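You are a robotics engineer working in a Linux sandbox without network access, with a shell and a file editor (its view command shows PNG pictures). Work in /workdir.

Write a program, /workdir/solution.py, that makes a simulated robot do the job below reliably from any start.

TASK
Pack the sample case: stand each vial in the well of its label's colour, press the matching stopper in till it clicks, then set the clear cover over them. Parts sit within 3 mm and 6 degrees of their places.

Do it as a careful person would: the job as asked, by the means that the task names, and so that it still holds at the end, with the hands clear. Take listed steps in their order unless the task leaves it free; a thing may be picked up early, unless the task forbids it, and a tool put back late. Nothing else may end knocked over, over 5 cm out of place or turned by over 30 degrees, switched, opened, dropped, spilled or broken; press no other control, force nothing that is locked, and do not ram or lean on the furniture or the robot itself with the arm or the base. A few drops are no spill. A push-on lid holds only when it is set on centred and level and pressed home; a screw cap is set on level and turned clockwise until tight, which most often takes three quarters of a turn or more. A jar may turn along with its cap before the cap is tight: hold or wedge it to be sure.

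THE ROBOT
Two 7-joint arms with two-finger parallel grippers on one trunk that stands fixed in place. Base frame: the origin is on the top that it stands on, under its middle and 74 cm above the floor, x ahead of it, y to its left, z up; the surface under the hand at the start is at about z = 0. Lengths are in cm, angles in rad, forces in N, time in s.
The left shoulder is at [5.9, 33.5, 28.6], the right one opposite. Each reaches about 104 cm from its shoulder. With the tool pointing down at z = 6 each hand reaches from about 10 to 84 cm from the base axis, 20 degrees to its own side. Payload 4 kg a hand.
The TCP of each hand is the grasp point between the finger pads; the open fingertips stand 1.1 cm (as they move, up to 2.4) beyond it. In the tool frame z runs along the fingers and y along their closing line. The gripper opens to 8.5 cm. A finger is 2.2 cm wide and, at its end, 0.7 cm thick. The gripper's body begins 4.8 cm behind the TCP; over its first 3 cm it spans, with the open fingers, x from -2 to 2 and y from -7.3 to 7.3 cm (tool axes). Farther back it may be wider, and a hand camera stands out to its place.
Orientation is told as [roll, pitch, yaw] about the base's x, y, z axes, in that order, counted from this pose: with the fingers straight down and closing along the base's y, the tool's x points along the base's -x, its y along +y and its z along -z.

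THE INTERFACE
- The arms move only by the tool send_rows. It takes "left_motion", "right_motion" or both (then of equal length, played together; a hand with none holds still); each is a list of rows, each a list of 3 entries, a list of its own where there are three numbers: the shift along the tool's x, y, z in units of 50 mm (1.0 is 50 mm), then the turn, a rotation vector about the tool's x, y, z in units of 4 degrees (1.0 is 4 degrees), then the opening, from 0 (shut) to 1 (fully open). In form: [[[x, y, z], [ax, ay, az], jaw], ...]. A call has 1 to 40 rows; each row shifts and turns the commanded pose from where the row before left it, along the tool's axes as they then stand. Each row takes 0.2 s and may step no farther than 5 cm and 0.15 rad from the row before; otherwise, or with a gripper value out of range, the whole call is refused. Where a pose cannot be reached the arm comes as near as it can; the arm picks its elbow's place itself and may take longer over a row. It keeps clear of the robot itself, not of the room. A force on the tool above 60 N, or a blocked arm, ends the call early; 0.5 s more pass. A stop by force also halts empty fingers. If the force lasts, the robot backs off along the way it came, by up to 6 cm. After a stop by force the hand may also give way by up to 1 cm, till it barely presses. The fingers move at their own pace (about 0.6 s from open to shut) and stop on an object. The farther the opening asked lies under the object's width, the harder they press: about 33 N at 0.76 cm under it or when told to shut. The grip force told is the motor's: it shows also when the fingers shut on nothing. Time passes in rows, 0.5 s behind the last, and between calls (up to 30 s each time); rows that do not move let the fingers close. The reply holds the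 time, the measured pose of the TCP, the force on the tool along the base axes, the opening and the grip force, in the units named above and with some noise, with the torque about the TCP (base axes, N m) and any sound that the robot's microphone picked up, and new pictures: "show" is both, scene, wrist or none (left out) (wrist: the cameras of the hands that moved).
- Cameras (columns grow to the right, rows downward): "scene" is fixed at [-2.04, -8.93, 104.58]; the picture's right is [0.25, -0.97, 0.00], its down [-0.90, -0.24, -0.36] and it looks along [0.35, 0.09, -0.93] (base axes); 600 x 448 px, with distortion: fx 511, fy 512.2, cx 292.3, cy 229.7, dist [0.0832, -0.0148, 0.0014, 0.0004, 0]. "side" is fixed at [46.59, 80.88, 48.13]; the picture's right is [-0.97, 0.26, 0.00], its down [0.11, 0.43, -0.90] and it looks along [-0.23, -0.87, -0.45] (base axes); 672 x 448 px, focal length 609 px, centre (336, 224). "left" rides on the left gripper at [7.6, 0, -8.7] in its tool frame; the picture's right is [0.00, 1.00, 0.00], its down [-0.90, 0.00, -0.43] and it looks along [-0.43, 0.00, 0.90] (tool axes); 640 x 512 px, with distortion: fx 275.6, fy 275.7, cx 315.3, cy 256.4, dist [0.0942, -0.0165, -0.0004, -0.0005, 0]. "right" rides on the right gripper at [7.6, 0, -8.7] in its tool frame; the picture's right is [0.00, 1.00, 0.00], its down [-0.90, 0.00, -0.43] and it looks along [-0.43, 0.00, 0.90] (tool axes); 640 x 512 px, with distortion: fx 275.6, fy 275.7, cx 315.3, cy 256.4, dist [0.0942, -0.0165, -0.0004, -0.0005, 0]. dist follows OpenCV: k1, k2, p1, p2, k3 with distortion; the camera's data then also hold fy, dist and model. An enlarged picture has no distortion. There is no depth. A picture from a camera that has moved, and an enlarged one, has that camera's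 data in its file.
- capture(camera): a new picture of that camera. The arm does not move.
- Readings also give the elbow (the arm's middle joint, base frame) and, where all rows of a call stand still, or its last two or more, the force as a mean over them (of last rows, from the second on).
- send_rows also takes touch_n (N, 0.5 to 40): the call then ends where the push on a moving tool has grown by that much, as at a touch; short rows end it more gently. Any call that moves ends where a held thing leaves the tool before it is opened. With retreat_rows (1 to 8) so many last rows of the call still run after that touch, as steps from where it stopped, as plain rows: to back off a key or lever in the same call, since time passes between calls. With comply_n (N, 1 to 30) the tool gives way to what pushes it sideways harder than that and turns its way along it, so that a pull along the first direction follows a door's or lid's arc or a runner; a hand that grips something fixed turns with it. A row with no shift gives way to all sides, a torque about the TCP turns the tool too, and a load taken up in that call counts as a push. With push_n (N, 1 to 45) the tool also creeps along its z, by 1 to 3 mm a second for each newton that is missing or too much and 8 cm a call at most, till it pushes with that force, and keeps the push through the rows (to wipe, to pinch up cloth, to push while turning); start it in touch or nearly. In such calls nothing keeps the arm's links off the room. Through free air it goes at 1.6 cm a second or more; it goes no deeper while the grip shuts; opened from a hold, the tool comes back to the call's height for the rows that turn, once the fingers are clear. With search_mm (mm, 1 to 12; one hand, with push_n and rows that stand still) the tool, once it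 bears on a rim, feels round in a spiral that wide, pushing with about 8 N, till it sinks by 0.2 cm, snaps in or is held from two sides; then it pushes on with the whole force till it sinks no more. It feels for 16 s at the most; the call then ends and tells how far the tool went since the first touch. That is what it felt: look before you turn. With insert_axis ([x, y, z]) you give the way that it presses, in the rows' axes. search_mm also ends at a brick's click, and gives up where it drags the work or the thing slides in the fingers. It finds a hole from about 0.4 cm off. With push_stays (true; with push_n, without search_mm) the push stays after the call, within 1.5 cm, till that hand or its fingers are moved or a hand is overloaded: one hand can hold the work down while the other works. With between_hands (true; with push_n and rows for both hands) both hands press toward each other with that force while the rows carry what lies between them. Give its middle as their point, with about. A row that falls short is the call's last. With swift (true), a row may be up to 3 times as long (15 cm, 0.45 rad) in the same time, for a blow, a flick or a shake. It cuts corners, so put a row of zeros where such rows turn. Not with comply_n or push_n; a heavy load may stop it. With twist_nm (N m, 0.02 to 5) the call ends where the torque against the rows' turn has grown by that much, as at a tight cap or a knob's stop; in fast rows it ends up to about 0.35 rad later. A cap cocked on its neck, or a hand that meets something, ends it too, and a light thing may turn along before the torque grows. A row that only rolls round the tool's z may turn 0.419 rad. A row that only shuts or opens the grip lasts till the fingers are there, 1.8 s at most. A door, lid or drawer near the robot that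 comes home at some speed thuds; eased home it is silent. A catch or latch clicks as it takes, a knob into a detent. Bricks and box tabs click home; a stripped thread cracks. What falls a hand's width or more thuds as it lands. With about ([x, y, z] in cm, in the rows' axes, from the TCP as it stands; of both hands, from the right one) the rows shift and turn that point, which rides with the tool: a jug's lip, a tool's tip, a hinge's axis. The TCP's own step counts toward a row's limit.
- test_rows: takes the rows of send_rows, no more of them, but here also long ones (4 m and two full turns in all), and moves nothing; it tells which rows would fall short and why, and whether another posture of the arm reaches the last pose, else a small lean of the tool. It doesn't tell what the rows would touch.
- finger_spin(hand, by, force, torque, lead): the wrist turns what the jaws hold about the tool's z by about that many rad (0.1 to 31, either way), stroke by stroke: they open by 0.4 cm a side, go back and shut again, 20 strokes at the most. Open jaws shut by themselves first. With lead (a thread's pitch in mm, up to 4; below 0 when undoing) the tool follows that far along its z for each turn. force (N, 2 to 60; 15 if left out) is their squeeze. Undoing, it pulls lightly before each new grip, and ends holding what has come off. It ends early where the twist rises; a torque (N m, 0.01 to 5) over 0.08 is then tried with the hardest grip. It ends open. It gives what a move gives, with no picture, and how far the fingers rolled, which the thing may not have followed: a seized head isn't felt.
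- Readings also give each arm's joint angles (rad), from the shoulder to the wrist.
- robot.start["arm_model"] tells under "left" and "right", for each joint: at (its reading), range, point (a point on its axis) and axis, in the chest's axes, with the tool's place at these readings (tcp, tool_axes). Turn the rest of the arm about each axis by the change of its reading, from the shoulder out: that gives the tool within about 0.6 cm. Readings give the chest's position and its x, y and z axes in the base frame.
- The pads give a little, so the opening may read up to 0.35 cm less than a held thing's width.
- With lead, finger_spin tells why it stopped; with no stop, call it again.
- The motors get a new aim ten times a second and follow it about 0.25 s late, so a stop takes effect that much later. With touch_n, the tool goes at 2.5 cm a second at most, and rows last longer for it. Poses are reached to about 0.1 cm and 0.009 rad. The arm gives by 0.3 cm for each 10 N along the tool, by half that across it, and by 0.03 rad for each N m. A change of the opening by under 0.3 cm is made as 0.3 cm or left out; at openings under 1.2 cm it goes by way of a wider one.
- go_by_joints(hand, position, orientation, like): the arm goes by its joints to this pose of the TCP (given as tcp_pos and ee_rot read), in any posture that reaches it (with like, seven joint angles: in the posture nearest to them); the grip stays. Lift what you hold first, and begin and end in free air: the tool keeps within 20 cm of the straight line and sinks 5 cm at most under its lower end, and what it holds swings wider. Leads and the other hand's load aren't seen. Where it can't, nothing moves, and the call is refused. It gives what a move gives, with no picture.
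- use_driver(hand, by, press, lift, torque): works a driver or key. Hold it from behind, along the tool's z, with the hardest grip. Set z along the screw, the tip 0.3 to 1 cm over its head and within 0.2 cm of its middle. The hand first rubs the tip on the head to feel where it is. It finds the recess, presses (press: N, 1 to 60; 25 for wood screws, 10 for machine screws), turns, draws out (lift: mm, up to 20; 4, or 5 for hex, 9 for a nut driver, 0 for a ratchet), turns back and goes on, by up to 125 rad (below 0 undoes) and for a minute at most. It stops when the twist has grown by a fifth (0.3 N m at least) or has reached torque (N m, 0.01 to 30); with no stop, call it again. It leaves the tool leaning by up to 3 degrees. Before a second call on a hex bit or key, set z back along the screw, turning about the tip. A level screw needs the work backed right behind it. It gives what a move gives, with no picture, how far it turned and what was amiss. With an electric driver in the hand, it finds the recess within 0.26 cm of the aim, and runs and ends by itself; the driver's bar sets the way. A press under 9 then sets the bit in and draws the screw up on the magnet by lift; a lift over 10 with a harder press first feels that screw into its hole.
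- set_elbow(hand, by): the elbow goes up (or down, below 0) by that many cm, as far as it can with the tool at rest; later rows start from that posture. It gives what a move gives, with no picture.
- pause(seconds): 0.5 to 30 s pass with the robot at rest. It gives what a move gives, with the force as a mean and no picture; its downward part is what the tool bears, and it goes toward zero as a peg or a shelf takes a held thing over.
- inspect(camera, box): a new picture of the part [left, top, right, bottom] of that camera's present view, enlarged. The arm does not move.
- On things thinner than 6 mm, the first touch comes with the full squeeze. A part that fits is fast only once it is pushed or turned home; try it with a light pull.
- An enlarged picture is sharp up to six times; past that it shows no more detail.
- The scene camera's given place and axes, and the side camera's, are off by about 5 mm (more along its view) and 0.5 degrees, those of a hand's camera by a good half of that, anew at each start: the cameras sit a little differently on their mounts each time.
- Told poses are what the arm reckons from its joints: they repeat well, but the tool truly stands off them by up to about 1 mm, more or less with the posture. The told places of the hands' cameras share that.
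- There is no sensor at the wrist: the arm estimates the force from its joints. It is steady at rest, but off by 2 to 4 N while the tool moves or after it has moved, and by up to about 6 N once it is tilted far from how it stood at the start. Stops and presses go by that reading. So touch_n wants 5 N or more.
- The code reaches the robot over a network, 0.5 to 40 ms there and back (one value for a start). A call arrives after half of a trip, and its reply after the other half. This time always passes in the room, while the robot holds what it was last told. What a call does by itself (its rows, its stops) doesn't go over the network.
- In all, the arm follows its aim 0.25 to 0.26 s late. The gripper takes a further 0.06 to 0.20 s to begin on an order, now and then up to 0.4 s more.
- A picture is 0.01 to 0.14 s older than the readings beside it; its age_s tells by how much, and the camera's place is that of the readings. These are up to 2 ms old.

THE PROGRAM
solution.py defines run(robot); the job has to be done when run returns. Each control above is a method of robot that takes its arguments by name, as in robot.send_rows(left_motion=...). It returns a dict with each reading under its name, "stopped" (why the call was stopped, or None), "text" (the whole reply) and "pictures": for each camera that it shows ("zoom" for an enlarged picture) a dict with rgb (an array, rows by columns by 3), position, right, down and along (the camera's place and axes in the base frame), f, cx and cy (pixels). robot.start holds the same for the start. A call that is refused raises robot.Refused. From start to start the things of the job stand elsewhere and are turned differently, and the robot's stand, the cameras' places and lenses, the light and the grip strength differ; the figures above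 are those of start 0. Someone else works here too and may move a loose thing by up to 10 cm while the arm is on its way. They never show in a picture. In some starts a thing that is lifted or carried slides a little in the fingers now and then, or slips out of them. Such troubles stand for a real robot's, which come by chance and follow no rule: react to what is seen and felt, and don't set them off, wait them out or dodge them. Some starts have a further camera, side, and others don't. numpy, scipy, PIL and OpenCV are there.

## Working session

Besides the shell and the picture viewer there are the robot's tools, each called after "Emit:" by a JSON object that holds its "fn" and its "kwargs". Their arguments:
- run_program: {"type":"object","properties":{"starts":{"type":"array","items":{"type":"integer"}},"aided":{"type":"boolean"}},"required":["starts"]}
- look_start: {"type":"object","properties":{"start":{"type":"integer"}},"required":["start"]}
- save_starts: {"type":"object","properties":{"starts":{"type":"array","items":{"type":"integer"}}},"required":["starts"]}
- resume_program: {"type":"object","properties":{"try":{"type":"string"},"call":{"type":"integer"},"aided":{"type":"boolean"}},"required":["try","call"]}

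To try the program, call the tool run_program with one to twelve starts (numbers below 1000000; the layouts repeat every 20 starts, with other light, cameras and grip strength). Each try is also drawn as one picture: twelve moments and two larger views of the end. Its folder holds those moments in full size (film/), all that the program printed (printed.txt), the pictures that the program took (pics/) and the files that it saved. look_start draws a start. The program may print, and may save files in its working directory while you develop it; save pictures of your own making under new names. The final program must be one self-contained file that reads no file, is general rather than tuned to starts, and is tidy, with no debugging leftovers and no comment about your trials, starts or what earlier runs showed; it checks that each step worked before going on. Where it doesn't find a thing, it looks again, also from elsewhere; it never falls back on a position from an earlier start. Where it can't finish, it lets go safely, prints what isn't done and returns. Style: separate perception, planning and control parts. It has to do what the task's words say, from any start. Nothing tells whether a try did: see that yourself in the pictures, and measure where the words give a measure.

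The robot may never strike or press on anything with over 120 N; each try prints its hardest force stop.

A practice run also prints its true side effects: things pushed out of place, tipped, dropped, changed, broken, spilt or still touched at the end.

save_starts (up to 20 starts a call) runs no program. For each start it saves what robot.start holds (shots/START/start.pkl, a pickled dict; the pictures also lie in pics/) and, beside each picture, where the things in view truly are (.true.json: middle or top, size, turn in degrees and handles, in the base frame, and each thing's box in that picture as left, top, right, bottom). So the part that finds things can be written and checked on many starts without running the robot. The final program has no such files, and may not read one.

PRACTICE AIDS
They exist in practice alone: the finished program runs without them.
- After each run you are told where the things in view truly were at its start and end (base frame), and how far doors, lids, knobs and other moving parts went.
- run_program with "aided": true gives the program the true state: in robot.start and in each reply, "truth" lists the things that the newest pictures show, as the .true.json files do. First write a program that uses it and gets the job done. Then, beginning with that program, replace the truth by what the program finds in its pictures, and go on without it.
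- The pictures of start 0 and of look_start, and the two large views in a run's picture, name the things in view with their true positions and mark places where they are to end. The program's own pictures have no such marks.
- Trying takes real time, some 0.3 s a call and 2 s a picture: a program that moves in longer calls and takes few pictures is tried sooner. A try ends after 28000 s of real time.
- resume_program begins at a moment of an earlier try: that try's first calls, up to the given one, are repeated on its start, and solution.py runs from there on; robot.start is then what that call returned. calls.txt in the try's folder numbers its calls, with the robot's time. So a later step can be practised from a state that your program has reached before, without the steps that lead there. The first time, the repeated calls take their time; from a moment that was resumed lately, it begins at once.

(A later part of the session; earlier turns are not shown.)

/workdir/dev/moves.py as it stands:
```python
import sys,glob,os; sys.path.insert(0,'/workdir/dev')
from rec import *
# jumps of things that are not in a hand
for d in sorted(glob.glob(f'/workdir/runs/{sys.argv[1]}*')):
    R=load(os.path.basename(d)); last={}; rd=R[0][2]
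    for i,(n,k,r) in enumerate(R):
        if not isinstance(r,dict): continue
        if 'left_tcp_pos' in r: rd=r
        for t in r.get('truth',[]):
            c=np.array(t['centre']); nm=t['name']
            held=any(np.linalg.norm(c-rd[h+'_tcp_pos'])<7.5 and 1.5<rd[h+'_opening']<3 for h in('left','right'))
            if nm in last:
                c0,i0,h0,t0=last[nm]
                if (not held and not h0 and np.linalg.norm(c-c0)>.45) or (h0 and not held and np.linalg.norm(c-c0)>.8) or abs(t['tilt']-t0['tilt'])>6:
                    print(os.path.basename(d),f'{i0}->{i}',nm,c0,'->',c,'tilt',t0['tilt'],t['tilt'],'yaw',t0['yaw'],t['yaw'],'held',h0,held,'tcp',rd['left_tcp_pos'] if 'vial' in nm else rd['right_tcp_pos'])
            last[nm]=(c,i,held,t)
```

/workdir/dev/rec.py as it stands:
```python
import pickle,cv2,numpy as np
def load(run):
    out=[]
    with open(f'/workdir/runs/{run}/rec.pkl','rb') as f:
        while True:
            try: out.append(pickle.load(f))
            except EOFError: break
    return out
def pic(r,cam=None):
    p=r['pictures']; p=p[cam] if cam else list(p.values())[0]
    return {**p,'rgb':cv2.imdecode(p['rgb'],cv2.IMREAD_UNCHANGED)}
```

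Emit:
{"fn": "run_program", "kwargs": {"starts": [0,1,3,4,12,15], "aided": true}}

```text
start 0: the program ran to its end; ended at 721 s after 525 calls; force stops 0; side effects: stopper red is still touched; picture: runs/012_start0/film.png
truly, at the start (base frame, cm): sample case middle [33.8, -6.0, 1.6], turned -174.0 degrees; black vial middle [42.1, 24.4, 3.2], turned 72.0 degrees; yellow vial middle [41.8, 12.2, 3.2], turned 24.0 degrees; green vial middle [47.0, 23.6, 3.2], turned 104.0 degrees; red vial middle [42.3, 32.2, 3.2], turned -86.0 degrees; purple vial middle [44.4, 17.5, 3.2], turned 176.0 degrees; orange vial middle [35.4, 20.2, 3.2], turned 179.0 degrees; white vial middle [36.4, 14.7, 3.2], turned -95.0 degrees; blue vial middle [31.9, 12.7, 3.2], turned 98.0 degrees; case cover middle [44.8, -33.4, 5.0], turned -103.0 degrees; black stopper middle [16.1, -24.2, 1.0], turned 129.0 degrees; yellow stopper middle [31.5, -41.2, 1.4], turned -140.0 degrees; green stopper middle [35.8, -22.7, 1.4], turned -12.0 degrees; red stopper middle [47.4, -18.9, 1.0], turned 73.0 degrees; purple stopper middle [18.8, -33.9, 1.0], turned 26.0 degrees; orange stopper middle [29.0, -32.9, 1.4], turned 39.0 degrees
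truly, at the end (base frame, cm): sample case middle [33.8, -6.0, 1.6], turned -174.0 degrees; black vial middle [40.9, -7.6, 4.0], turned 2.0 degrees; yellow vial middle [36.3, -8.0, 4.0], turned -6.0 degrees; green vial middle [31.7, -8.4, 4.0], turned 142.0 degrees; red vial middle [27.1, -9.0, 4.0], turned -126.0 degrees; purple vial middle [40.4, -2.9, 4.0], turned 26.0 degrees; orange vial middle [35.9, -3.5, 4.0], turned 122.0 degrees; white vial middle [31.2, -3.9, 4.0], turned -144.0 degrees; blue vial middle [26.7, -4.3, 4.0], turned 118.0 degrees; case cover middle [44.8, -33.4, 5.0], turned -103.0 degrees; black stopper middle [40.9, -7.6, 6.9], turned 49.0 degrees; yellow stopper middle [36.3, -8.0, 6.9], turned -10.0 degrees; green stopper middle [31.7, -8.4, 6.9], turned 16.0 degrees; red stopper middle [41.8, -41.9, 26.3], turned 91.0 degrees; purple stopper middle [40.4, -2.9, 6.9], turned -165.0 degrees; orange stopper middle [35.9, -3.5, 6.9], turned 79.0 degrees
[135] Setback: the left arm was stopped on its way (practice drop of orange vial).
[161] Setback: the left arm was stopped on its way (practice drop of green vial).
[185] Setback: the left arm was stopped on its way (practice drop of red vial).
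[297] Setback: the right arm was stopped on its way (practice drop of red stopper).
[321] Setback: the right arm was stopped on its way (practice drop of green stopper).
[365] Setback: the right arm was stopped on its way (practice drop of yellow stopper).
[523] Setback: the right arm found no way.
[523] Trying again: the right arm found no way.
[523] Trying again: the right arm found no way.
[523] Giving up: the right arm found no way.
[523] Trying again: the right arm found no way.
[523] Trying again: the right arm found no way.
[525] Not done: red stopper, clear cover.
real 876 calls 525

start 1: the program ran to its end; ended at 757 s after 543 calls; force stops 0; side effects: none; picture: runs/012_start1/film.png
truly, at the start (base frame, cm): sample case middle [30.3, -12.7, 1.6], turned 29.0 degrees; black vial middle [42.7, 5.9, 3.2], turned 64.0 degrees; yellow vial middle [36.5, 10.3, 3.2], turned 25.0 degrees; green vial middle [48.9, 5.4, 3.2], turned 69.0 degrees; red vial middle [38.3, 23.9, 3.2], turned -83.0 degrees; purple vial middle [44.5, 17.2, 3.2], turned 121.0 degrees; orange vial middle [38.1, 3.4, 3.2], turned 41.0 degrees; white vial middle [50.7, 17.7, 3.2], turned 162.0 degrees; blue vial middle [38.2, 18.1, 3.2], turned 103.0 degrees; case cover middle [44.1, -42.7, 5.0], turned -85.0 degrees; black stopper middle [12.0, -41.6, 1.0], turned -165.0 degrees; yellow stopper middle [34.9, -55.0, 1.4], turned 80.0 degrees; green stopper middle [32.0, -33.9, 1.4], turned -21.0 degrees; red stopper middle [35.1, -28.4, 1.0], turned 14.0 degrees; purple stopper middle [28.8, -29.4, 1.0], turned 171.0 degrees; orange stopper middle [20.7, -55.5, 1.0], turned -156.0 degrees
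truly, at the end (base frame, cm): sample case middle [30.3, -12.7, 1.6], turned 29.0 degrees; black vial middle [23.1, -14.0, 4.0], turned 150.0 degrees; yellow vial middle [27.2, -11.8, 4.0], turned 64.0 degrees; green vial middle [31.2, -9.5, 4.0], turned 47.0 degrees; red vial middle [35.2, -7.3, 4.0], turned -133.0 degrees; purple vial middle [25.4, -18.1, 4.0], turned -6.0 degrees; orange vial middle [29.4, -15.8, 4.0], turned 21.0 degrees; white vial middle [33.4, -13.5, 4.0], turned 122.0 degrees; blue vial middle [37.5, -11.3, 4.0], turned 13.0 degrees; case cover middle [44.1, -42.7, 5.0], turned -85.0 degrees; black stopper middle [23.1, -14.0, 6.9], turned -45.0 degrees; yellow stopper middle [27.2, -11.8, 6.9], turned 79.0 degrees; green stopper middle [31.2, -9.5, 6.9], turned 19.0 degrees; red stopper middle [29.4, -22.9, 1.3], turned -73.0 degrees; purple stopper middle [25.8, -23.1, 1.0], turned -87.0 degrees; orange stopper middle [29.4, -15.8, 6.9], turned 60.0 degrees
[88] Setback: the left arm was stopped on its way (practice drop of black vial).
[130] Setback: the left arm was stopped on its way (practice drop of purple vial).
[207] Setback: the left arm was stopped on its way (practice drop of green vial).
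[365] Setback: the right arm was stopped on its way (practice drop of purple stopper).
[390] Setback: the right arm was stopped on its way (practice drop of red stopper).
[448] Setback: the right arm was stopped on its way (practice drop of orange stopper).
[543] Not done: red stopper, purple stopper, clear cover.
real 895 calls 543

start 3: the program ran to its end; ended at 1251 s after 760 calls; force stops 0; side effects: none; picture: runs/012_start3/film.png
truly, at the start (base frame, cm): sample case middle [27.4, -4.4, 1.6], turned 53.0 degrees; black vial middle [38.9, 35.0, 3.2], turned -54.0 degrees; yellow vial middle [51.3, 25.8, 3.2], turned 167.0 degrees; green vial middle [38.6, 15.8, 3.2], turned -85.0 degrees; red vial middle [47.9, 16.3, 3.2], turned -137.0 degrees; purple vial middle [33.3, 12.2, 3.2], turned -6.0 degrees; orange vial middle [43.6, 11.8, 3.2], turned 10.0 degrees; white vial middle [37.4, 25.9, 3.2], turned 7.0 degrees; blue vial middle [49.0, 32.4, 3.2], turned -70.0 degrees; case cover middle [44.1, -31.5, 5.0], turned -86.0 degrees; black stopper middle [26.8, -40.9, 1.4], turned 42.0 degrees; yellow stopper middle [36.0, -39.7, 1.4], turned 129.0 degrees; green stopper middle [33.7, -23.9, 1.4], turned -86.0 degrees; red stopper middle [34.1, -29.5, 1.4], turned -86.0 degrees; purple stopper middle [26.0, -27.3, 1.4], turned -62.0 degrees; orange stopper middle [12.1, -21.0, 1.0], turned 29.0 degrees
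truly, at the end (base frame, cm): sample case middle [27.4, -4.3, 1.6], turned 53.0 degrees; black vial middle [21.4, -8.4, 4.0], turned -85.0 degrees; yellow vial middle [24.2, -4.8, 4.0], turned -153.0 degrees; green vial middle [27.0, -1.1, 4.0], turned 10.0 degrees; red vial middle [29.8, 2.6, 4.0], turned 116.0 degrees; purple vial middle [25.1, -11.2, 4.0], turned 143.0 degrees; orange vial middle [37.0, -10.3, 1.2], turned -85.0 degrees; white vial middle [30.7, -3.9, 4.0], turned -143.0 degrees; blue vial middle [33.5, -0.2, 4.0], turned 90.0 degrees; case cover middle [44.1, -31.5, 5.0], turned -86.0 degrees; black stopper middle [21.4, -8.4, 6.9], turned 174.0 degrees; yellow stopper middle [27.9, -7.6, 2.2], turned 145.0 degrees; green stopper middle [27.0, -1.1, 6.9], turned -57.0 degrees; red stopper middle [29.8, 2.6, 6.9], turned -76.0 degrees; purple stopper middle [33.9, -6.7, 1.3], turned -69.0 degrees; orange stopper middle [27.9, -7.7, 4.2], turned 169.0 degrees
[75] Setback: the left arm was stopped on its way (practice drop of green vial).
[184] Setback: the left arm was stopped on its way (practice drop of orange vial).
[197] Setback: the left arm was stopped on its way (practice drop of red vial).
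[357] Setback: the right arm was stopped on its way (practice drop of purple stopper).
[383] Setback: the right arm was stopped on its way (practice drop of yellow stopper).
[417] Setback: the black stopper is not where it was.
[462] Setback: the right arm was stopped on its way (practice drop of black stopper).
[517] Setback: the orange stopper would not go in.
[760] Not done: orange stopper, yellow stopper, purple stopper, clear cover.
real 1337 calls 760

start 4: the program ran to its end; ended at 1056 s after 699 calls; force stops 0; side effects: pressed on wallx- with the arm or base; picture: runs/012_start4/film.png
truly, at the start (base frame, cm): sample case middle [29.4, 2.4, 1.6], turned -170.0 degrees; black vial middle [46.2, 23.5, 3.2], turned 104.0 degrees; yellow vial middle [36.3, 41.8, 3.2], turned 174.0 degrees; green vial middle [38.2, 36.1, 3.2], turned -28.0 degrees; red vial middle [48.6, 28.4, 3.2], turned 68.0 degrees; purple vial middle [31.4, 26.0, 3.2], turned -14.0 degrees; orange vial middle [49.9, 34.2, 3.2], turned -161.0 degrees; white vial middle [42.6, 29.7, 3.2], turned 35.0 degrees; blue vial middle [37.8, 26.0, 3.2], turned 115.0 degrees; case cover middle [42.5, -22.5, 5.0], turned -90.0 degrees; black stopper middle [14.7, -30.9, 1.0], turned -61.0 degrees; yellow stopper middle [32.1, -31.9, 1.4], turned -80.0 degrees; green stopper middle [51.9, -13.8, 1.0], turned 1.0 degrees; red stopper middle [33.7, -12.2, 1.4], turned -154.0 degrees; purple stopper middle [14.9, -13.9, 1.0], turned 94.0 degrees; orange stopper middle [29.0, -15.8, 1.4], turned 38.0 degrees
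truly, at the end (base frame, cm): sample case middle [29.4, 2.4, 1.6], turned -170.0 degrees; black vial middle [36.6, 1.3, 4.0], turned -126.0 degrees; yellow vial middle [32.1, 0.6, 4.0], turned 10.0 degrees; green vial middle [27.6, -0.2, 4.0], turned 23.0 degrees; red vial middle [23.0, -1.0, 4.0], turned 29.0 degrees; purple vial middle [35.8, 5.9, 4.0], turned -115.0 degrees; orange vial middle [31.3, 5.1, 4.0], turned 149.0 degrees; white vial middle [26.7, 4.2, 4.0], turned -45.0 degrees; blue vial middle [22.2, 3.6, 4.0], turned 175.0 degrees; case cover middle [42.5, -22.5, 5.0], turned -90.0 degrees; black stopper middle [36.6, 1.3, 6.9], turned 129.0 degrees; yellow stopper middle [32.1, 0.6, 6.9], turned 40.0 degrees; green stopper middle [27.6, -0.2, 6.9], turned 40.0 degrees; red stopper middle [24.4, -23.5, 1.4], turned 146.0 degrees; purple stopper middle [8.0, -27.1, 1.3], turned -99.0 degrees; orange stopper middle [31.3, 5.1, 6.9], turned 47.0 degrees
[102] Setback: the left arm was stopped on its way (practice drop of black vial).
[142] Setback: the left arm was stopped on its way (practice drop of yellow vial).
[166] Setback: the left arm was stopped on its way (practice drop of red vial).
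[358] Setback: the right arm was stopped on its way (practice drop of red stopper).
[384] Setback: the right arm was stopped on its way (practice drop of orange stopper).
[442] Setback: the right arm was stopped on its way (practice drop of purple stopper).
[535] Setback: the hand met something on the way down to the red stopper.
[556] Setback: the hand met something on the way down to the red stopper.
[577] Setback: the hand met something on the way down to the red stopper.
[598] Setback: the hand met something on the way down to the red stopper.
[621] Setback: the hand met something on the way down to the red stopper.
[640] Setback: the hand met something on the way down to the red stopper.
[659] Setback: the hand met something on the way down to the red stopper.
[680] Setback: the hand met something on the way down to the red stopper.
[699] Not done: red stopper, purple stopper, clear cover.
real 1130 calls 699

start 12: the program ran to its end; ended at 883 s after 590 calls; force stops 0; side effects: stopper red is still touched; picture: runs/012_start12/film.png
truly, at the start (base frame, cm): sample case middle [27.7, -9.8, 1.6], turned 40.0 degrees; black vial middle [35.0, 25.4, 3.2], turned -62.0 degrees; yellow vial middle [41.4, 7.6, 3.2], turned -90.0 degrees; green vial middle [42.0, 17.1, 3.2], turned -92.0 degrees; red vial middle [39.9, 26.7, 3.2], turned 27.0 degrees; purple vial middle [27.6, 12.4, 3.2], turned 140.0 degrees; orange vial middle [36.3, 18.6, 3.2], turned -165.0 degrees; white vial middle [30.1, 17.4, 3.2], turned -1.0 degrees; blue vial middle [38.8, 12.0, 3.2], turned 175.0 degrees; case cover middle [44.2, -41.5, 5.0], turned -100.0 degrees; black stopper middle [14.5, -34.3, 1.0], turned -112.0 degrees; yellow stopper middle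 [33.1, -48.0, 1.4], turned -100.0 degrees; green stopper middle [40.5, -25.8, 1.0], turned 125.0 degrees; red stopper middle [35.1, -37.0, 1.4], turned -100.0 degrees; purple stopper middle [7.0, -43.4, 1.0], turned 60.0 degrees; orange stopper middle [15.4, -48.8, 1.0], turned 133.0 degrees
truly, at the end (base frame, cm): sample case middle [27.7, -9.8, 1.6], turned 40.0 degrees; black vial middle [21.0, -12.4, 4.0], turned -103.0 degrees; yellow vial middle [24.4, -9.5, 4.0], turned -120.0 degrees; green vial middle [28.0, -6.5, 4.0], turned -127.0 degrees; red vial middle [31.5, -3.5, 4.0], turned -44.0 degrees; purple vial middle [24.0, -16.0, 4.0], turned -70.0 degrees; orange vial middle [27.5, -13.0, 4.0], turned -93.0 degrees; white vial middle [31.0, -10.1, 4.0], turned -30.0 degrees; blue vial middle [34.5, -7.0, 4.0], turned 55.0 degrees; case cover middle [44.2, -41.5, 5.0], turned -100.0 degrees; black stopper middle [21.0, -12.4, 6.9], turned -152.0 degrees; yellow stopper middle [30.1, -31.1, 1.7], turned -54.0 degrees; green stopper middle [28.0, -6.5, 6.9], turned 165.0 degrees; red stopper middle [41.9, 42.0, 26.7], turned 146.0 degrees; purple stopper middle [24.0, -16.0, 6.9], turned 160.0 degrees; orange stopper middle [27.5, -13.0, 6.9], turned 3.0 degrees
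[157] Setback: the left arm was stopped on its way (practice drop of green vial).
[184] Setback: the left arm was stopped on its way (practice drop of red vial).
[210] Setback: the left arm was stopped on its way (practice drop of orange vial).
[345] Setback: the right arm was stopped on its way (practice drop of red stopper).
[371] Setback: the right arm was stopped on its way (practice drop of yellow stopper).
[438] Setback: the right arm was stopped on its way (practice drop of orange stopper).
[588] Setback: the left arm found no way.
[588] Trying again: the left arm found no way.
[588] Trying again: the left arm found no way.
[588] Giving up: the left arm found no way.
[588] Trying again: the left arm found no way.
[588] Trying again: the left arm found no way.
[590] Not done: red stopper, yellow stopper, clear cover.
real 1029 calls 590

start 15: the program ran to its end; ended at 2289 s after 1495 calls; force stops 0; side effects: stopper red is still touched; picture: runs/012_start15/film.png
truly, at the start (base frame, cm): sample case middle [22.8, 6.5, 1.6], turned 149.0 degrees; black vial middle [34.5, 23.7, 3.2], turned 100.0 degrees; yellow vial middle [29.2, 22.5, 3.2], turned 51.0 degrees; green vial middle [39.9, 44.1, 3.2], turned 164.0 degrees; red vial middle [25.2, 34.3, 3.2], turned -32.0 degrees; purple vial middle [33.7, 40.5, 3.2], turned 105.0 degrees; orange vial middle [39.0, 33.0, 3.2], turned 54.0 degrees; white vial middle [39.3, 22.8, 3.2], turned 129.0 degrees; blue vial middle [30.3, 30.3, 3.2], turned 78.0 degrees; case cover middle [32.5, -22.5, 5.0], turned -90.0 degrees; black stopper middle [2.8, -11.0, 1.0], turned -49.0 degrees; yellow stopper middle [22.7, -30.9, 1.4], turned -90.0 degrees; green stopper middle [41.6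, -15.6, 1.0], turned -10.0 degrees; red stopper middle [22.7, -19.7, 1.4], turned -90.0 degrees; purple stopper middle [13.9, -25.9, 1.4], turned 155.0 degrees; orange stopper middle [5.7, -24.3, 1.0], turned -36.0 degrees
truly, at the end (base frame, cm): sample case middle [23.2, 6.7, 1.6], turned 146.0 degrees; black vial middle [27.7, 0.8, 4.0], turned -21.0 degrees; yellow vial middle [23.9, 3.4, 4.0], turned 159.0 degrees; green vial middle [20.0, 6.2, 4.0], turned 173.0 degrees; red vial middle [22.8, 9.9, 4.4], turned 90.0 degrees; purple vial middle [30.2, 4.6, 4.0], turned 113.0 degrees; orange vial middle [26.4, 7.4, 4.0], turned 54.0 degrees; white vial middle [39.0, 23.2, 3.2], turned -137.0 degrees; blue vial middle [18.9, 12.5, 4.0], turned 90.0 degrees; case cover middle [32.5, -22.5, 5.0], turned -90.0 degrees; black stopper middle [21.5, -16.3, 1.7], turned 95.0 degrees; yellow stopper middle [23.9, 3.4, 6.9], turned -101.0 degrees; green stopper middle [20.0, 6.2, 6.9], turned 41.0 degrees; red stopper middle [42.0, 41.9, 25.4], turned 47.0 degrees; purple stopper middle [30.2, 4.6, 6.9], turned -55.0 degrees; orange stopper middle [2.2, -27.6, 1.0], turned -46.0 degrees
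[59] Setback: the left arm was stopped on its way (practice drop of yellow vial).
[99] Setback: the left arm was stopped on its way (practice drop of red vial).
[112] Setback: the left arm was stopped on its way (practice drop of purple vial).
[162] Setback: the orange vial would not go in.
[248] Setback: the white vial would not go in.
[316] Setback: the orange vial would not go in.
[372] Setback: the white vial would not go in.
[425] Setback: the orange vial would not go in.
[475] Setback: the white vial would not go in.
[538] Setback: the white vial would not go in.
[615] Setback: the orange vial would not go in.
[667] Setback: the white vial would not go in.
[726] Setback: the orange vial would not go in.
[817] Setback: the white vial would not go in.
[876] Setback: the white vial would not go in.
[935] Setback: the white vial would not go in.
[994] Setback: the white vial would not go in.
[1061] Setback: the purple vial is not where it was.
[1130] Setback: the left arm was stopped on its way.
[1268] Setback: the left arm was stopped on its way (practice drop of black stopper).
[1341] Setback: the right arm was stopped on its way (practice drop of orange stopper).
[1361] Setback: the hand met something on the way down to the red stopper.
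[1390] Setback: the right arm was stopped on its way (practice drop of red stopper).
[1437] Setback: the red stopper would not go in.
[1493] Setback: the red stopper would not go in.
[1493] Trying again: the left arm found no way.
[1493] Trying again: the left arm found no way.
[1493] Giving up: the left arm found no way.
[1493] Trying again: the left arm found no way.
[1493] Trying again: the left arm found no way.
[1495] Not done: white vial, red stopper, orange stopper, white stopper, black stopper, clear cover.
real 2565 calls 1495
```

```bash
cd /workdir; python3 dev/moves.py 012_start0 | grep stopper| cut -c12-200; awk -F'[][]' '$2>=295' runs/012_start0/log.txt | grep -v -E "elbow|  -> |locate|case \[|seated|push|heard|touch|grip " | cut -c1-170
```

```text
295->296 red stopper [ 47.4 -18.9   1. ] -> [ 62.5 -17.7   1. ] tilt 0 180 yaw 73.0 113.0 held True False tcp [44.11, -16.18, 14.08]
319->320 green stopper [ 35.8 -22.7   1.4] -> [ 35.3 -13.3   1.3] tilt 0 28 yaw -12.0 -58.0 held True False tcp [34.0, -13.68, 13.76]
320->321 green stopper [ 35.3 -13.3   1.3] -> [ 34.4 -14.3   1. ] tilt 28 0 yaw -58.0 -95.0 held False False tcp [33.95, -13.77, 13.75]
363->364 yellow stopper [ 31.5 -41.2   1.4] -> [ 38.7 -26.7   1.4] tilt 0 0 yaw -140.0 -70.0 held True False tcp [38.7, -24.03, 13.86]
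524->525 red stopper [ 62.5 -17.7   1.1] -> [ 41.8 -41.9  26.3] tilt 179 134 yaw 113.0 91.0 held True True tcp [42.19, -42.03, 28.09]
[296] DROP red stopper [ 44.11 -16.18  14.08]
[297] Setback: the right arm was stopped on its way (practice drop of red stopper).
[301]   look right [ 40. -21.  21.] 5.4 -0.0 0
[304]   look right [ 40. -21.  21.] 2.4 -0.01 0
[307]   stray [ 61.4 -17.2   1.2] [0.02 0.08 1.  ] 0.65
[310]   examine 1 (array([ 62.37, -17.55,   1.14]), array([ 0.07, -0.04, -1.  ])) 9.5
[310] found stopper [('red', 0.0), ('orange', 16.2)]
[310] green stopper 450.9 0.19
[316]   grasp right [ 35.83 -22.77   3.64] -1.05 0.0 1.14 0.03
[320] DROP green stopper [ 34.   -13.68  13.76]
[321] Setback: the right arm was stopped on its way (practice drop of green stopper).
[325]   stray [ 34.4 -14.2   1.2] [ 0.1  -0.01  1.  ] 0.76
[334]   examine 3 (array([ 34.39, -14.22,   1.05]), array([0.  , 0.01, 1.  ])) 7.8
[334] found stopper [('green', 0.1), ('black', 25.1)]
[334] white stopper 482.6 0.08
[342]   grasp right [ 29.26 -23.36   3.97] 2.62 0.0 3.0 0.08
[354] yellow stopper 508.3 0.06
[360]   grasp right [ 31.48 -41.16   3.72] 2.27 0.0 0.88 -0.01
[364] DROP yellow stopper [ 38.7  -24.03  13.86]
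[365] Setback: the right arm was stopped on its way (practice drop of yellow stopper).
[369]   stray [ 38.5 -26.8   1.2] [0.08 0.05 1.  ] 0.85
[375]   examine 2 (array([ 38.68, -26.7 ,   1.41]), array([-0.01, -0.01,  1.  ])) 8.5
[375] found stopper [('yellow', 0.1), ('orange', 25.9)]
[375] orange stopper 539.3 0.87
[381]   grasp right [ 29.07 -33.06   3.73] 1.92 -0.15 2.36 -0.02
[393] blue stopper 563.1 0.09
[399]   grasp right [ 33.8  -36.04   3.78] 2.62 0.0 1.42 0.01
[410] green stopper 585.1 0.59
[416]   grasp right [ 34.4  -14.23   3.55] 2.09 0.0 1.06 0.02
[428] purple stopper 609.5 1.04
[460]   grasp right [ 19.63 -33.72   3.56] -2.97 -0.45 3.0 0.03
[472] black stopper 639.1 1.05
[482]   grasp left [ 15.98 -24.15   3.55] 2.27 0.0 0.94 0.0
[493] yellow stopper 673.5 1.29
[504]   grasp right [ 38.4  -26.59   3.78] 2.97 0.15 0.93 0.04
[516] red stopper 706.7 5.12
[522]   grasp right [ 61.51 -17.55   2.6 ] 3.14 0.8 1.25 0.04
[523] Setback: the right arm found no way.
[523] Trying again: the right arm found no way.
[523] Trying again: the right arm found no way.
[523] Giving up: the right arm found no way.
[523] Trying again: the right arm found no way.
[523] Trying again: the right arm found no way.
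[525] Not done: red stopper, clear cover.
```

```bash
cd /workdir; python3 dev/moves.py 012_start1 | grep "start1 " | grep stopper| cut -c12-200; awk -F'[][]' '$2>=360' runs/012_start1/log.txt | grep -v -E "elbow|  -> |locate|case \[|seated|push|heard|touch|grip " | cut -c1-170
```

```text
363->364 purple stopper [ 28.9 -29.4   1. ] -> [ 25.3 -23.2   1.5] tilt 1 143 yaw 170.0 -101.0 held True False tcp [27.55, -23.5, 14.02]
364->365 purple stopper [ 25.3 -23.2   1.5] -> [ 25.8 -23.1   1. ] tilt 143 180 yaw -101.0 -87.0 held False False tcp [27.52, -23.53, 13.99]
388->389 red stopper [ 35.  -28.5   1. ] -> [ 29.  -21.5   1.3] tilt 0 90 yaw 14.0 107.0 held True False tcp [36.02, -25.12, 13.98]
389->390 red stopper [ 29.  -21.5   1.3] -> [ 29.4 -22.9   1.3] tilt 90 90 yaw 107.0 -73.0 held False False tcp [36.01, -25.14, 13.96]
446->447 orange stopper [ 20.6 -55.5   1. ] -> [ 28.7 -51.1   1.7] tilt 0 9 yaw -157.0 -112.0 held True False tcp [31.97, -42.29, 13.92]
447->448 orange stopper [ 28.7 -51.1   1.7] -> [ 28.7 -51.3   1.4] tilt 9 0 yaw -112.0 -112.0 held False False tcp [31.99, -42.28, 13.94]
[360]   grasp right [ 28.9  -29.55   3.6 ] 2.27 -0.15 2.04 -0.06
[364] DROP purple stopper [ 27.55 -23.5   14.02]
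[365] Setback: the right arm was stopped on its way (practice drop of purple stopper).
[369]   stray [ 25.8 -23.    1.2] [ 0.03  0.02 -1.  ] 0.84
[379]   examine 3 (array([ 25.72, -23.08,   0.92]), array([ 0.03,  0.06, -1.  ])) 8.2
[379] found stopper [('purple', 0.2), ('black', 21.6)]
[379] red stopper 553.1 0.07
[385]   grasp right [ 34.98 -28.4    3.55] 2.27 0.0 2.09 0.0
[389] DROP red stopper [ 36.02 -25.12  13.98]
[390] Setback: the right arm was stopped on its way (practice drop of red stopper).
[394]   stray [ 29.3 -22.9   1.5] [-0.96 -0.28 -0.07] 0.6
[403]   examine 3 (array([ 29.23, -22.88,   1.31]), array([-0.96, -0.26,  0.03])) 6.5
[403] found stopper [('red', 0.1), ('orange', 19.1)]
[403] blue stopper 584.4 0.69
[409]   grasp right [ 36.33 -49.02   3.77] -2.97 0.0 0.83 0.02
[420] yellow stopper 610.4 0.17
[426]   grasp right [ 34.83 -54.99   3.7 ] -2.79 0.0 1.78 0.04
[437] orange stopper 634.5 0.01
[443]   grasp right [ 20.56 -55.47   3.55] 1.75 0.0 3.0 0.02
[447] DROP orange stopper [ 31.97 -42.29  13.92]
[448] Setback: the right arm was stopped on its way (practice drop of orange stopper).
[452]   stray [ 28.6 -51.3   1.2] [-0.02  0.01  1.  ] 0.84
[463]   examine 3 (array([ 28.57, -51.26,   1.43]), array([0.02, 0.01, 1.  ])) 8.6
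[463] found stopper [('orange', 0.0), ('red', 15.3)]
[463] orange stopper 673.8 0.48
[469]   grasp right [ 28.58 -51.21   3.75] 1.4 0.0 3.0 0.02
[480] white stopper 699.0 1.65
[513]   grasp right [ 18.2  -34.53   3.56] -2.97 -0.45 3.0 -0.01
[524] black stopper 729.6 3.03
[530]   grasp right [ 11.5  -42.58   3.47] 1.22 -0.6 2.11 0.01
[543] Not done: red stopper, purple stopper, clear cover.
```

```bash
cd /workdir; ls runs/012_start3; cat > dev/story.sh <<'E'
#!/bin/bash
# story.sh RUN FROM TO
cd /workdir
awk -F'[][]' -v a=$2 -v b=$3 '$2>=a && $2<=b' runs/$1/log.txt | grep -v -E "elbow|  -> | locate|case \[|seated \(|push|heard|touch \[.{0,14}-?0\.[0-2]|grip |look |found|practice drop" | sed -e 's/array//g; s/  */ /g' | cut -c1-130
E
chmod +x dev/story.sh; sed -i 's/glob.glob(f.\/workdir\/runs\/{sys.argv\[1\]}\*.)/glob.glob(f"\/workdir\/runs\/{sys.argv[1]}"+("" if "start" in sys.argv[1] else "*"))/' dev/moves.py; python3 dev/moves.py 012_start3 | cut -c12-120; dev/story.sh 012_start3 180 760
```

```text
calls.txt
film
film.png
log.txt
notes.pkl
pics
printed.txt
rec.pkl
solution.py
73->74 green vial [38.5 15.8  3.2] -> [31.3  9.5  1.9] tilt 1 83 yaw -85.0 62.0 held True False tcp [33.93, 6
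74->75 green vial [31.3  9.5  1.9] -> [30.1  8.9  1.6] tilt 83 80 yaw 62.0 29.0 held False False tcp [34.03, 
182->183 orange vial [43.5 11.8  3.2] -> [36.6 -6.7  1.2] tilt 1 90 yaw 10.0 96.0 held True False tcp [27.88,
183->184 orange vial [36.6 -6.7  1.2] -> [ 37.  -10.5   1.2] tilt 90 90 yaw 96.0 -84.0 held False False tcp [
195->196 red vial [47.9 16.3  3.2] -> [44.4 18.8  1.6] tilt 0 90 yaw -137.0 -124.0 held True False tcp [45.25
222->223 red vial [44.4 18.8  1.6] -> [37.  15.1  5.2] tilt 90 2 yaw -123.0 -133.0 held True True tcp [41.96,
272->273 green vial [30.1  8.9  1.6] -> [34.1 24.   5.2] tilt 80 1 yaw 30.0 10.0 held True True tcp [42.1, 41
355->356 purple stopper [ 26.  -27.3   1.4] -> [33.3 -8.2  1.3] tilt 0 68 yaw -62.0 2.0 held True False tcp [
356->357 purple stopper [33.3 -8.2  1.3] -> [33.9 -6.7  1.3] tilt 68 90 yaw 2.0 -69.0 held False False tcp [2
381->382 yellow stopper [ 36.  -39.7   1.4] -> [27.9 -7.5  3.2] tilt 0 20 yaw 129.0 147.0 held True False tcp
415->416 black stopper [ 26.8 -40.9   1.4] -> [ 36.1 -42.1   1.4] tilt 0 0 yaw 42.0 39.0 held False False tcp
460->461 black stopper [ 36.1 -42.    1.5] -> [14.3 -9.4  1.3] tilt 2 84 yaw 39.0 87.0 held True False tcp [2
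461->462 black stopper [14.3 -9.4  1.3] -> [16.7 -5.   1.2] tilt 84 65 yaw 87.0 -161.0 held False False tcp [
573->574 yellow stopper [27.9 -7.5  3.2] -> [27.9 -7.6  2.2] tilt 20 0 yaw 148.0 145.0 held True True tcp [41
641->642 black stopper [16.5 -5.1  1.3] -> [19.  18.   3.4] tilt 64 1 yaw -159.0 -146.0 held True True tcp [1
[183] DROP orange vial [27.88 -7.61 15.86]
[186] red vial 286.3 0.0
[192] grasp left [47.85 16.22 5.8 ] 2.44 0.0 3.0 0.07
[196] DROP red vial [45.25 13.08 15.88]
[201] stray [44.4 18.9 1.4] [-0.83 0.56 0.02] 0.71
[210] examine 3 (([44.37, 18.81, 1.6 ]), ([-0.83, 0.56, 0.02])) 11.1
[210] red vial 318.0 3.18
[217] relocate [ 0. -0.07 -0.09] [-0.82 0.57 0.05] 0.77
[219] relocate [-0.01 -0.04 -0.05] [-0.83 0.56 0.04] 0.74
[220] grasp right [42.13 20.23 3.02] 2.55 0.8 3.0 -0.07
[224] set down [38.2 14.3 5.8] 2.62 -0.76 0.1 0.03
[233] stray [37. 15.1 3. ] [ 0. -0. 1.] 0.8
[242] examine 3 (([36.99, 15.06, 3.11]), ([-0., 0., 1.])) 13.9
[242] red vial 374.1 0.87
[250] grasp left [37.01 15.05 5.8 ] -2.62 0.0 3.0 0.06
[260] green vial 399.9 3.59
[267] relocate [-0.07 -0.03 0.01] [-0.45 0.87 0.17] 0.63
[269] relocate [ 0. -0.01 -0.04] [-0.45 0.87 0.18] 0.59
[270] grasp right [28.93 10.89 3.38] -1.09 -0.62 1.58 0.01
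[274] set down [34. 22.7 5.8] -1.57 0.78 0.0 0.02
[283] stray [34.1 24. 3. ] [0. 0.01 1. ] 0.85
[292] examine 3 (([34. , 24.04, 3.12]), ([-0., 0., 1.])) 13.9
[292] green vial 460.4 0.88
[300] grasp left [34.01 24. 5.87] 1.75 0.0 3.0 0.04
[310] green stopper 484.3 0.11
[318] grasp right [ 33.49 -23.94 3.64] -2.97 0.0 0.91 0.0
[329] red stopper 509.1 0.01
[335] grasp right [ 33.93 -29.48 3.65] 2.97 0.0 1.33 0.04
[346] purple stopper 530.9 0.81
[352] grasp right [ 26.16 -27.42 3.74] 2.79 -0.15 2.97 -0.02
[356] DROP purple stopper [ 26.67 -17.18 13.76]
[361] stray [34. -7.2 1.5] [0.94 0.33 0.04] 0.6
[372] examine 3 (([33.84, -6.76, 1.3 ]), ([ 0.93, 0.36, -0.01])) 4.5
[372] yellow stopper 565.5 0.96
[378] grasp right [ 35.85 -39.69 3.66] -2.79 0.0 0.79 -0.02
[382] DROP yellow stopper [24. -4.83 13.64]
[412] black stopper 643.7 0.85
[417] Setback: the black stopper is not where it was.
[421] stray [ 36. -42.1 1.2] [-0.07 0.03 1. ] 0.84
[431] examine 3 (([ 36. , -42.12, 1.42]), ([-0. , 0.01, 1. ])) 9.3
[431] blue stopper 674.0 0.07
[437] grasp right [ 34.72 -47.26 3.55] -2.62 0.0 1.59 0.0
[449] black stopper 700.8 0.58
[457] grasp right [ 35.9 -42.17 3.58] -2.44 0.0 0.73 -0.0
[461] DROP black stopper [ 29.94 -15.86 13.63]
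[471] stray [17.1 -5.3 1.2] [-0.01 -0.14 0.99] 0.81
[480] examine 3 (([16.59, -5.09, 1.29]), ([-0.09, 0.9 , 0.42])) 6.4
[480] orange stopper 752.3 1.05
[491] grasp left [ 12.06 -21.05 3.55] 2.09 0.0 1.24 0.05
[517] Setback: the orange stopper would not go in.
[520] set down [ 12.1 -21. 3.7] -2.79 0.0 1.3 -0.12
[529] stray [ 12. -20.9 1.2] [-0. 0.05 1. ] 0.89
[539] examine 3 (([ 12.03, -20.99, 1.15]), ([0.01, 0.01, 1. ])) 9.1
[539] white stopper 836.9 1.04
[547] grasp left [ 18.23 -28.89 3.59] 2.62 0.0 1.75 0.08
[558] orange stopper 869.5 1.51
[566] grasp left [ 12.06 -21.01 3.55] 2.09 0.0 1.25 0.0
[578] seated []
[594] stray [ 38.4 -10.3 1.5] [-0.97 0.07 0.21] 0.63
[606] examine 3 (([ 37.7 , -10.41, 1.75]), ([0.07, 0.94, 0.32])) 1.6
[609] stray [ 35.5 -10.8 1.2] [-0.05 0.02 1. ] 0.56
[618] examine 3 (([ 35.55, -10.79, 1.53]), ([-0.18, 0.98, 0.05])) 0.8
[633] black stopper 997.9 4.94
[636] relocate [ 0.07 0.07 -0.13] [-0.18 0.83 0.52] 0.71
[638] relocate [-0.05 -0. -0.09] [-0.09 0.87 0.49] 0.8
[639] grasp right [16.39 -3.82 2.95] -1.47 -0.62 0.42 -0.05
[643] set down [19. 17. 3.2] -1.57 0.52 0.0 -0.41
[650] stray [19.1 18. 1.2] [ 0.01 -0.03 1. ] 0.84
[659] examine 3 (([18.94, 18.01, 0.98]), ([-0. , 0.01, 1. ])) 8.8
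[659] black stopper 1042.8 1.21
[667] grasp right [18.87 17.84 3.55] -1.75 0.0 3.0 -0.08
[760] Not done: orange stopper, yellow stopper, purple stopper, clear cover.
```

```bash
cd /workdir; grep -n "^\[18[3-6]\]" runs/012_start3/log.txt | cut -c1-150; python3 dev/moves.py 012_start4 | grep stopper | cut -c12-120; dev/story.sh 012_start4 355 600 | grep -v -E "grasp| (blue|white|black|green|yellow|orange) stopper [0-9]"; echo; python3 dev/moves.py 012_start12 | grep stopper | cut -c12-120; dev/story.sh 012_start12 340 600 | grep -v -E " (blue|white|black|green|purple) stopper [0-9]"
```

```text
112:[183] DROP orange vial [27.88 -7.61 15.86]
113:[184] Setback: the left arm was stopped on its way (practice drop of orange vial).
114:[186]   case [27.39 -4.37  0.  ] 0.9195 0.9
115:[186]   seated (0.54, array([ 0.03, -0.24,  0.  ]))
116:[186] red vial 286.3 0.0
356->357 red stopper [ 33.7 -12.2   1.4] -> [ 27.4 -23.9   2. ] tilt 1 71 yaw -154.0 -35.0 held True False tc
357->358 red stopper [ 27.4 -23.9   2. ] -> [ 24.4 -23.5   1.4] tilt 71 180 yaw -35.0 146.0 held False False 
382->383 orange stopper [ 29.1 -15.8   1.5] -> [ 29.8 -14.3   1.4] tilt 0 0 yaw 38.0 27.0 held True False tcp
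440->441 purple stopper [ 14.9 -13.8   1. ] -> [  9.2 -23.8   1.3] tilt 0 67 yaw 94.0 68.0 held True False tc
441->442 purple stopper [  9.2 -23.8   1.3] -> [  8.  -27.1   1.3] tilt 67 90 yaw 68.0 -99.0 held False False
[357] DROP red stopper [ 33.72 -12.22 13.79]
[362] stray [ 24.8 -23.5 1.2] [0.07 0.1 0.99] 0.81
[371] examine 3 (([ 24.5 , -23.58, 1.36]), ([-0.01, -0.06, -1. ])) 9.2
[383] DROP orange stopper [31.01 -9.4 13.65]
[388] stray [ 29.7 -14.3 1.2] [ 0.04 -0.06 1. ] 0.85
[397] examine 3 (([ 29.86, -14.33, 1.42]), ([ 0.01, -0. , 1. ])) 9.0
[431] purple stopper 644.2 0.79
[441] DROP purple stopper [ 14.77 -13.63 14.04]
[448] stray [ 8.2 -27.1 1.5] [-0.99 0.13 -0.02] 0.61
[457] examine 3 (([ 8.13, -27.16, 1.33]), ([-0.99, 0.16, -0. ])) 7.5
[528] red stopper 780.4 5.53
[534] relocate [-0.09 0.03 -0.01] [ 0.09 0.02 -1. ] 0.8
[535] stopped: stopped in row 4 (right hand): the arm was blocked (upper arm on something outside); the commanded pose is now the 
[535] Setback: the hand met something on the way down to the red stopper.
[541] stray [ 24.6 -23.5 1.2] [0.1 0.11 0.99] 0.81
[550] examine 3 (([ 24.51, -23.56, 1.36]), ([-0.02, -0.05, -1. ])) 9.4
[550] red stopper 816.5 5.82
[555] relocate [-0.07 -0.06 -0.01] [ 0.03 0.08 -1. ] 0.79
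[556] stopped: stopped in row 13 (right hand): the arm was blocked (upper arm on something outside); the commanded pose is now the
[556] Setback: the hand met something on the way down to the red stopper.
[562] stray [ 24.6 -23.5 1.2] [0.14 0.07 0.99] 0.81
[571] examine 3 (([ 24.5 , -23.55, 1.37]), ([ 0. , -0.05, -1. ])) 9.5
[571] red stopper 850.5 6.22
[576] relocate [-0.06 -0.02 -0. ] [ 0.08 0.05 -1. ] 0.8
[577] stopped: stopped in row 12 (right hand): the arm was blocked (upper arm on something outside); the commanded pose is now the
[577] Setback: the hand met something on the way down to the red stopper.
[583] stray [ 24.6 -23.5 1.2] [0.13 0.07 0.99] 0.8
[592] examine 3 (([ 24.5 , -23.56, 1.35]), ([-0.02, -0.06, -1. ])) 9.3
[592] red stopper 884.5 6.61
[597] relocate [ 0.04 -0.03 -0.01] [-0.08 0.05 -1. ] 0.79
[598] stopped: stopped in row 12 (right hand): the arm was blocked (upper arm on something outside); the commanded pose is now the
[598] Setback: the hand met something on the way down to the red stopper.

 343->344 red stopper [ 35.  -37.1   1.5] -> [ 37.5 -25.5   1.4] tilt 0 156 yaw -101.0 95.0 held True False t
 369->370 yellow stopper [ 33.  -48.2   1.5] -> [ 36.1 -32.    1.7] tilt 0 74 yaw -101.0 -45.0 held True Fals
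 370->371 yellow stopper [ 36.1 -32.    1.7] -> [ 36.1 -32.3   1.7] tilt 74 90 yaw -45.0 -12.0 held False Fal
 436->437 orange stopper [ 15.5 -48.8   1. ] -> [ 24.8 -56.6   1. ] tilt 1 180 yaw 133.0 -60.0 held True Fals
 520->521 orange stopper [ 24.9 -56.6   1. ] -> [ 19.  -56.9   3.9] tilt 180 92 yaw -60.0 -62.0 held True Tru
 522->523 orange stopper [ 18.9 -57.    1.5] -> [ 18.5 -57.2   1.2] tilt 92 65 yaw -62.0 -45.0 held True Fals
 544->545 orange stopper [ 18.6 -57.4   1.3] -> [ 25.  -66.    3.4] tilt 65 2 yaw -45.0 -88.0 held True True 
 586->587 yellow stopper [ 36.1 -32.3   1.7] -> [ 30.1 -31.1   1.7] tilt 90 90 yaw -12.0 -54.0 held False Fal
[340] grasp right [ 35.18 -37.16 3.84] 2.62 0.0 0.97 -0.0
[344] DROP red stopper [ 37.85 -19.18 13.77]
[349] stray [ 37.7 -25.5 1.2] [ 0.06 -0.04 -1. ] 0.77
[358] examine 3 (([ 37.57, -25.62, 1.36]), ([-0.02, -0.4 , -0.92])) 8.6
[358] yellow stopper 526.3 0.13
[366] grasp right [ 33.14 -48.21 3.85] 2.62 0.0 0.94 0.11
[370] DROP yellow stopper [ 35.91 -27.1 13.8 ]
[377] stray [ 36.1 -32.7 1.2] [-0.05 0.01 1. ] 0.66
[386] examine 3 (([ 36.14, -32.48, 1.68]), ([-0.2 , -0.98, 0.02])) 8.4
[394] grasp right [ 34.16 -42.68 3.84] 2.62 0.0 0.95 -0.0
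[414] grasp right [ 40.38 -25.8 3.6 ] 2.79 0.15 0.74 -0.0
[425] orange stopper 624.5 1.52
[433] grasp right [ 15.29 -49.42 3.61] 1.22 -0.3 2.98 0.0
[437] DROP orange stopper [ 15.29 -49.41 14.1 ]
[444] stray [ 24.4 -56.8 1.2] [-0.12 0.08 0.99] 0.9
[453] examine 3 (([ 24.9 , -56.75, 0.93]), ([ 0.05, 0.02, -1. ])) 9.6
[463] grasp left [ 15.49 -26.79 3.55] 2.97 0.0 0.64 0.03
[483] grasp right [ 8. -44.07 3.47] 2.62 -0.6 2.31 0.04
[501] grasp right [ 15.57 -33.82 3.47] -2.62 -0.6 0.96 -0.02
[512] orange stopper 753.9 5.37
[515] relocate [ 0.02 -0.06 -0.02] [-0.01 0.08 -1. ] 0.91
[517] relocate [ 0.01 -0.03 0.03] [ 0.07 0.04 -1. ] 0.88
[518] grasp right [ 25.44 -55.84 2.53] 1.05 0.8 2.37 -0.09
[522] set down [ 17.7 -57.7 2.9] 0.52 -0.73 1.9 -0.37
[527] stray [ 18.2 -57.7 1.2] [0.03 0.06 1. ] 0.62
[536] examine 3 (([ 18.54, -57.4 , 1.22]), ([0.79, 0.44, 0.42])) 8.1
[536] orange stopper 791.3 2.87
[539] relocate [-0.02 0. -0.03] [0.78 0.43 0.45] 0.92
[541] relocate [0.08 0.07 0.04] [0.79 0.41 0.46] 0.91
[542] grasp right [ 19.74 -56.73 3.01] -2.64 -0.62 3.0 0.02
[546] set down [ 24.1 -65.5 3.3] 2.62 0.51 0.0 -0.39
[551] stray [ 25. -66.1 1.2] [ 0.06 -0.05 1. ] 0.95
[560] examine 3 (([ 25.05, -66.11, 1.03]), ([0.01, 0. , 1. ])) 9.1
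[560] orange stopper 833.6 1.31
[566] grasp right [ 25.09 -66.09 3.55] 3.14 0.0 3.0 -0.04
[577] red stopper 857.9 6.08
[584] relocate [ 0.02 -0.08 -0.01] [-0.04 -0.38 -0.92] 0.79
[586] relocate [ 0.04 -0.04 -0.02] [-0.05 -0.36 -0.93] 0.76
[587] grasp left [ 37.61 -24.44 2.36] 1.53 0.95 1.74 0.08
[590] Not done: red stopper, yellow stopper, clear cover.
```

```bash
cd /workdir; python3 dev/moves.py 012_start15 | cut -c12-120 | head -40; dev/story.sh 012_start15 95 170; echo ...;  dev/story.sh 012_start15 1265 1500 | grep -v -E " (blue|white|green|purple) stopper [0-9]"
```

```text
 57->58 yellow vial [29.1 22.4  3.2] -> [43.   3.8  1.2] tilt 0 90 yaw 51.0 67.0 held True False tcp [25.67, 
 97->98 red vial [25.2 34.3  3.2] -> [22.4  9.3  4.4] tilt 1 90 yaw -32.0 61.0 held True False tcp [15.82, 8.
 110->111 purple vial [33.7 40.5  3.2] -> [33.4 32.8  1.8] tilt 1 87 yaw 105.0 50.0 held True False tcp [37.3
 146->147 blue vial [18.1 12.1  4. ] -> [18.1 12.6  4. ] tilt 0 0 yaw 89.0 87.0 held False False tcp [25.95, 
 782->783 blue vial [18.9 12.4  4. ] -> [18.7 12.6  4.1] tilt 0 7 yaw 92.0 91.0 held False False tcp [26.52, 
 783->784 red vial [22.3 10.7  4.6] -> [22.7  9.9  4.4] tilt 92 90 yaw 93.0 89.0 held False False tcp [26.49,
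 783->784 blue vial [18.7 12.6  4.1] -> [18.9 12.4  4. ] tilt 7 0 yaw 91.0 91.0 held False False tcp [26.49, 
 1059->1060 purple vial [30.9 26.9  1.6] -> [35.4 32.8  1.6] tilt 90 90 yaw -2.0 -66.0 held False False tcp [
 1082->1083 purple vial [35.2 32.7  1.6] -> [36.9 35.9  5. ] tilt 90 2 yaw -73.0 -17.0 held True True tcp [36
 1129->1130 yellow vial [43.   3.8  1.2] -> [41.2  7.8  1.3] tilt 89 88 yaw 66.0 -72.0 held True False tcp [4
 1130->1131 yellow vial [41.2  7.8  1.3] -> [40.3  9.8  1.2] tilt 88 90 yaw -72.0 -74.0 held False False tcp 
 1181->1182 yellow vial [36.9 -2.3  1.2] -> [43. -3.  5.] tilt 89 0 yaw 94.0 139.0 held True True tcp [41.61,
 1266->1267 black stopper [  2.8 -11.    1. ] -> [ 17.8 -12.8   2. ] tilt 0 119 yaw -49.0 22.0 held True Fals
 1267->1268 black stopper [ 17.8 -12.8   2. ] -> [ 21.5 -16.3   1.7] tilt 119 90 yaw 22.0 96.0 held False Fal
 1339->1340 orange stopper [  5.8 -24.3   1. ] -> [  2.2 -27.6   1. ] tilt 1 180 yaw -36.0 -46.0 held True Fa
 1360->1361 black stopper [ 21.5 -16.3   1.7] -> [ 21.5 -16.8   1.7] tilt 90 90 yaw 96.0 94.0 held False Fals
 1361->1362 black stopper [ 21.5 -16.8   1.7] -> [ 21.5 -16.3   1.7] tilt 90 90 yaw 94.0 95.0 held False Fals
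 1388->1389 red stopper [ 22.7 -19.7   1.4] -> [ 21.8 -19.4   1.4] tilt 0 0 yaw -90.0 -79.0 held True False t
 1494->1495 red stopper [16.2  8.7  9.5] -> [42.  41.9 25.4] tilt 1 17 yaw -18.0 47.0 held True True tcp [41.
[98] DROP red vial [15.82 8.15 15.69]
[101] purple vial 154.5 0.07
[107] grasp left [33.67 40.5 5.66] -1.92 0.0 3.0 -0.07
[111] DROP purple vial [37.32 28.33 15.62]
[116] stray [33.1 32.6 1.4] [-0.8 0.59 0.07] 0.8
[125] examine 3 (([33.2 , 32.57, 1.63]), ([-0.82, 0.57, 0.01])) 12.1
[125] orange vial 188.4 0.08
[133] grasp left [38.92 33.13 5.65] 2.09 0.0 1.15 0.03
[147] search [-0.11 0.1 1.45] [-3.5, -2.3, 9.9]
[154] search [0.08 0.31 1.4 ] [-7.4, -3.0, 12.2]
[161] search [0.08 0.15 1.4 ] [-2.9, 0.5, 8.7]
[162] Setback: the orange vial would not go in.
[165] set down [39. 33.1 5.5] 1.4 -0.03 1.6 0.14
...
[1267] DROP black stopper [24.68 -1.73 14.15]
[1276] stray [ 21.7 -16.3 1.2] [-0.06 0.05 1. ] 0.6
[1287] examine 3 (([ 21.43, -16.32, 1.77]), ([1. , 0.07, 0.01])) 4.9
[1287] yellow stopper 1970.1 1.12
[1296] grasp left [ 22.74 -30.84 3.66] 0.52 0.0 0.97 0.05
[1316] grasp left [ 14.16 -25.74 3.72] -2.62 -0.15 1.27 0.06
[1328] orange stopper 2040.6 3.07
[1336] grasp right [ 4.95 -23.37 3.47] -0.87 -0.6 1.07 0.05
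[1340] DROP orange stopper [ 8.06 -22.5 13.85]
[1345] stray [ 2.8 -27.1 1.2] [-0.08 -0. 1. ] 0.77
[1352] examine 2 (([ 2.14, -27.57, 1.06]), ([ 0. , -0.09, -1. ])) 9.5
[1352] red stopper 2080.6 4.47
[1361] Setback: the hand met something on the way down to the red stopper.
[1368] stray [ 22.5 -19.7 1.2] [ 0.07 -0.04 1. ] 0.84
[1379] examine 3 (([ 22.66, -19.69, 1.5 ]), ([ 0.01, -0. , 1. ])) 8.4
[1379] red stopper 2131.0 4.78
[1385] grasp right [ 22.07 -18.99 3.62] -0.87 -0.45 0.4 -0.02
[1389] DROP red stopper [ 20.67 -18.08 13.67]
[1394] stray [ 21.6 -19.3 1.2] [ 0.07 -0.03 1. ] 0.82
[1403] examine 3 (([ 21.78, -19.33, 1.5 ]), ([ 0.01, -0.01, 1. ])) 7.8
[1403] red stopper 2165.3 6.25
[1411] grasp left [ 21.53 -18.8 3.81] 2.09 0.3 0.13 0.01
[1437] Setback: the red stopper would not go in.
[1440] set down [ 21.5 -18.9 3.9] 2.09 0.29 5.1 -0.08
[1448] stray [ 21.6 -19.4 1.2] [ 0.09 -0.04 1. ] 0.82
[1457] examine 3 (([ 21.79, -19.37, 1.48]), ([ 0.02, -0. , 1. ])) 8.3
[1457] red stopper 2238.7 6.66
[1467] grasp left [ 21.56 -18.79 3.77] 2.09 0.3 0.09 -0.01
[1493] Setback: the red stopper would not go in.
[1495] Not done: white vial, red stopper, orange stopper, white stopper, black stopper, clear cover.
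```

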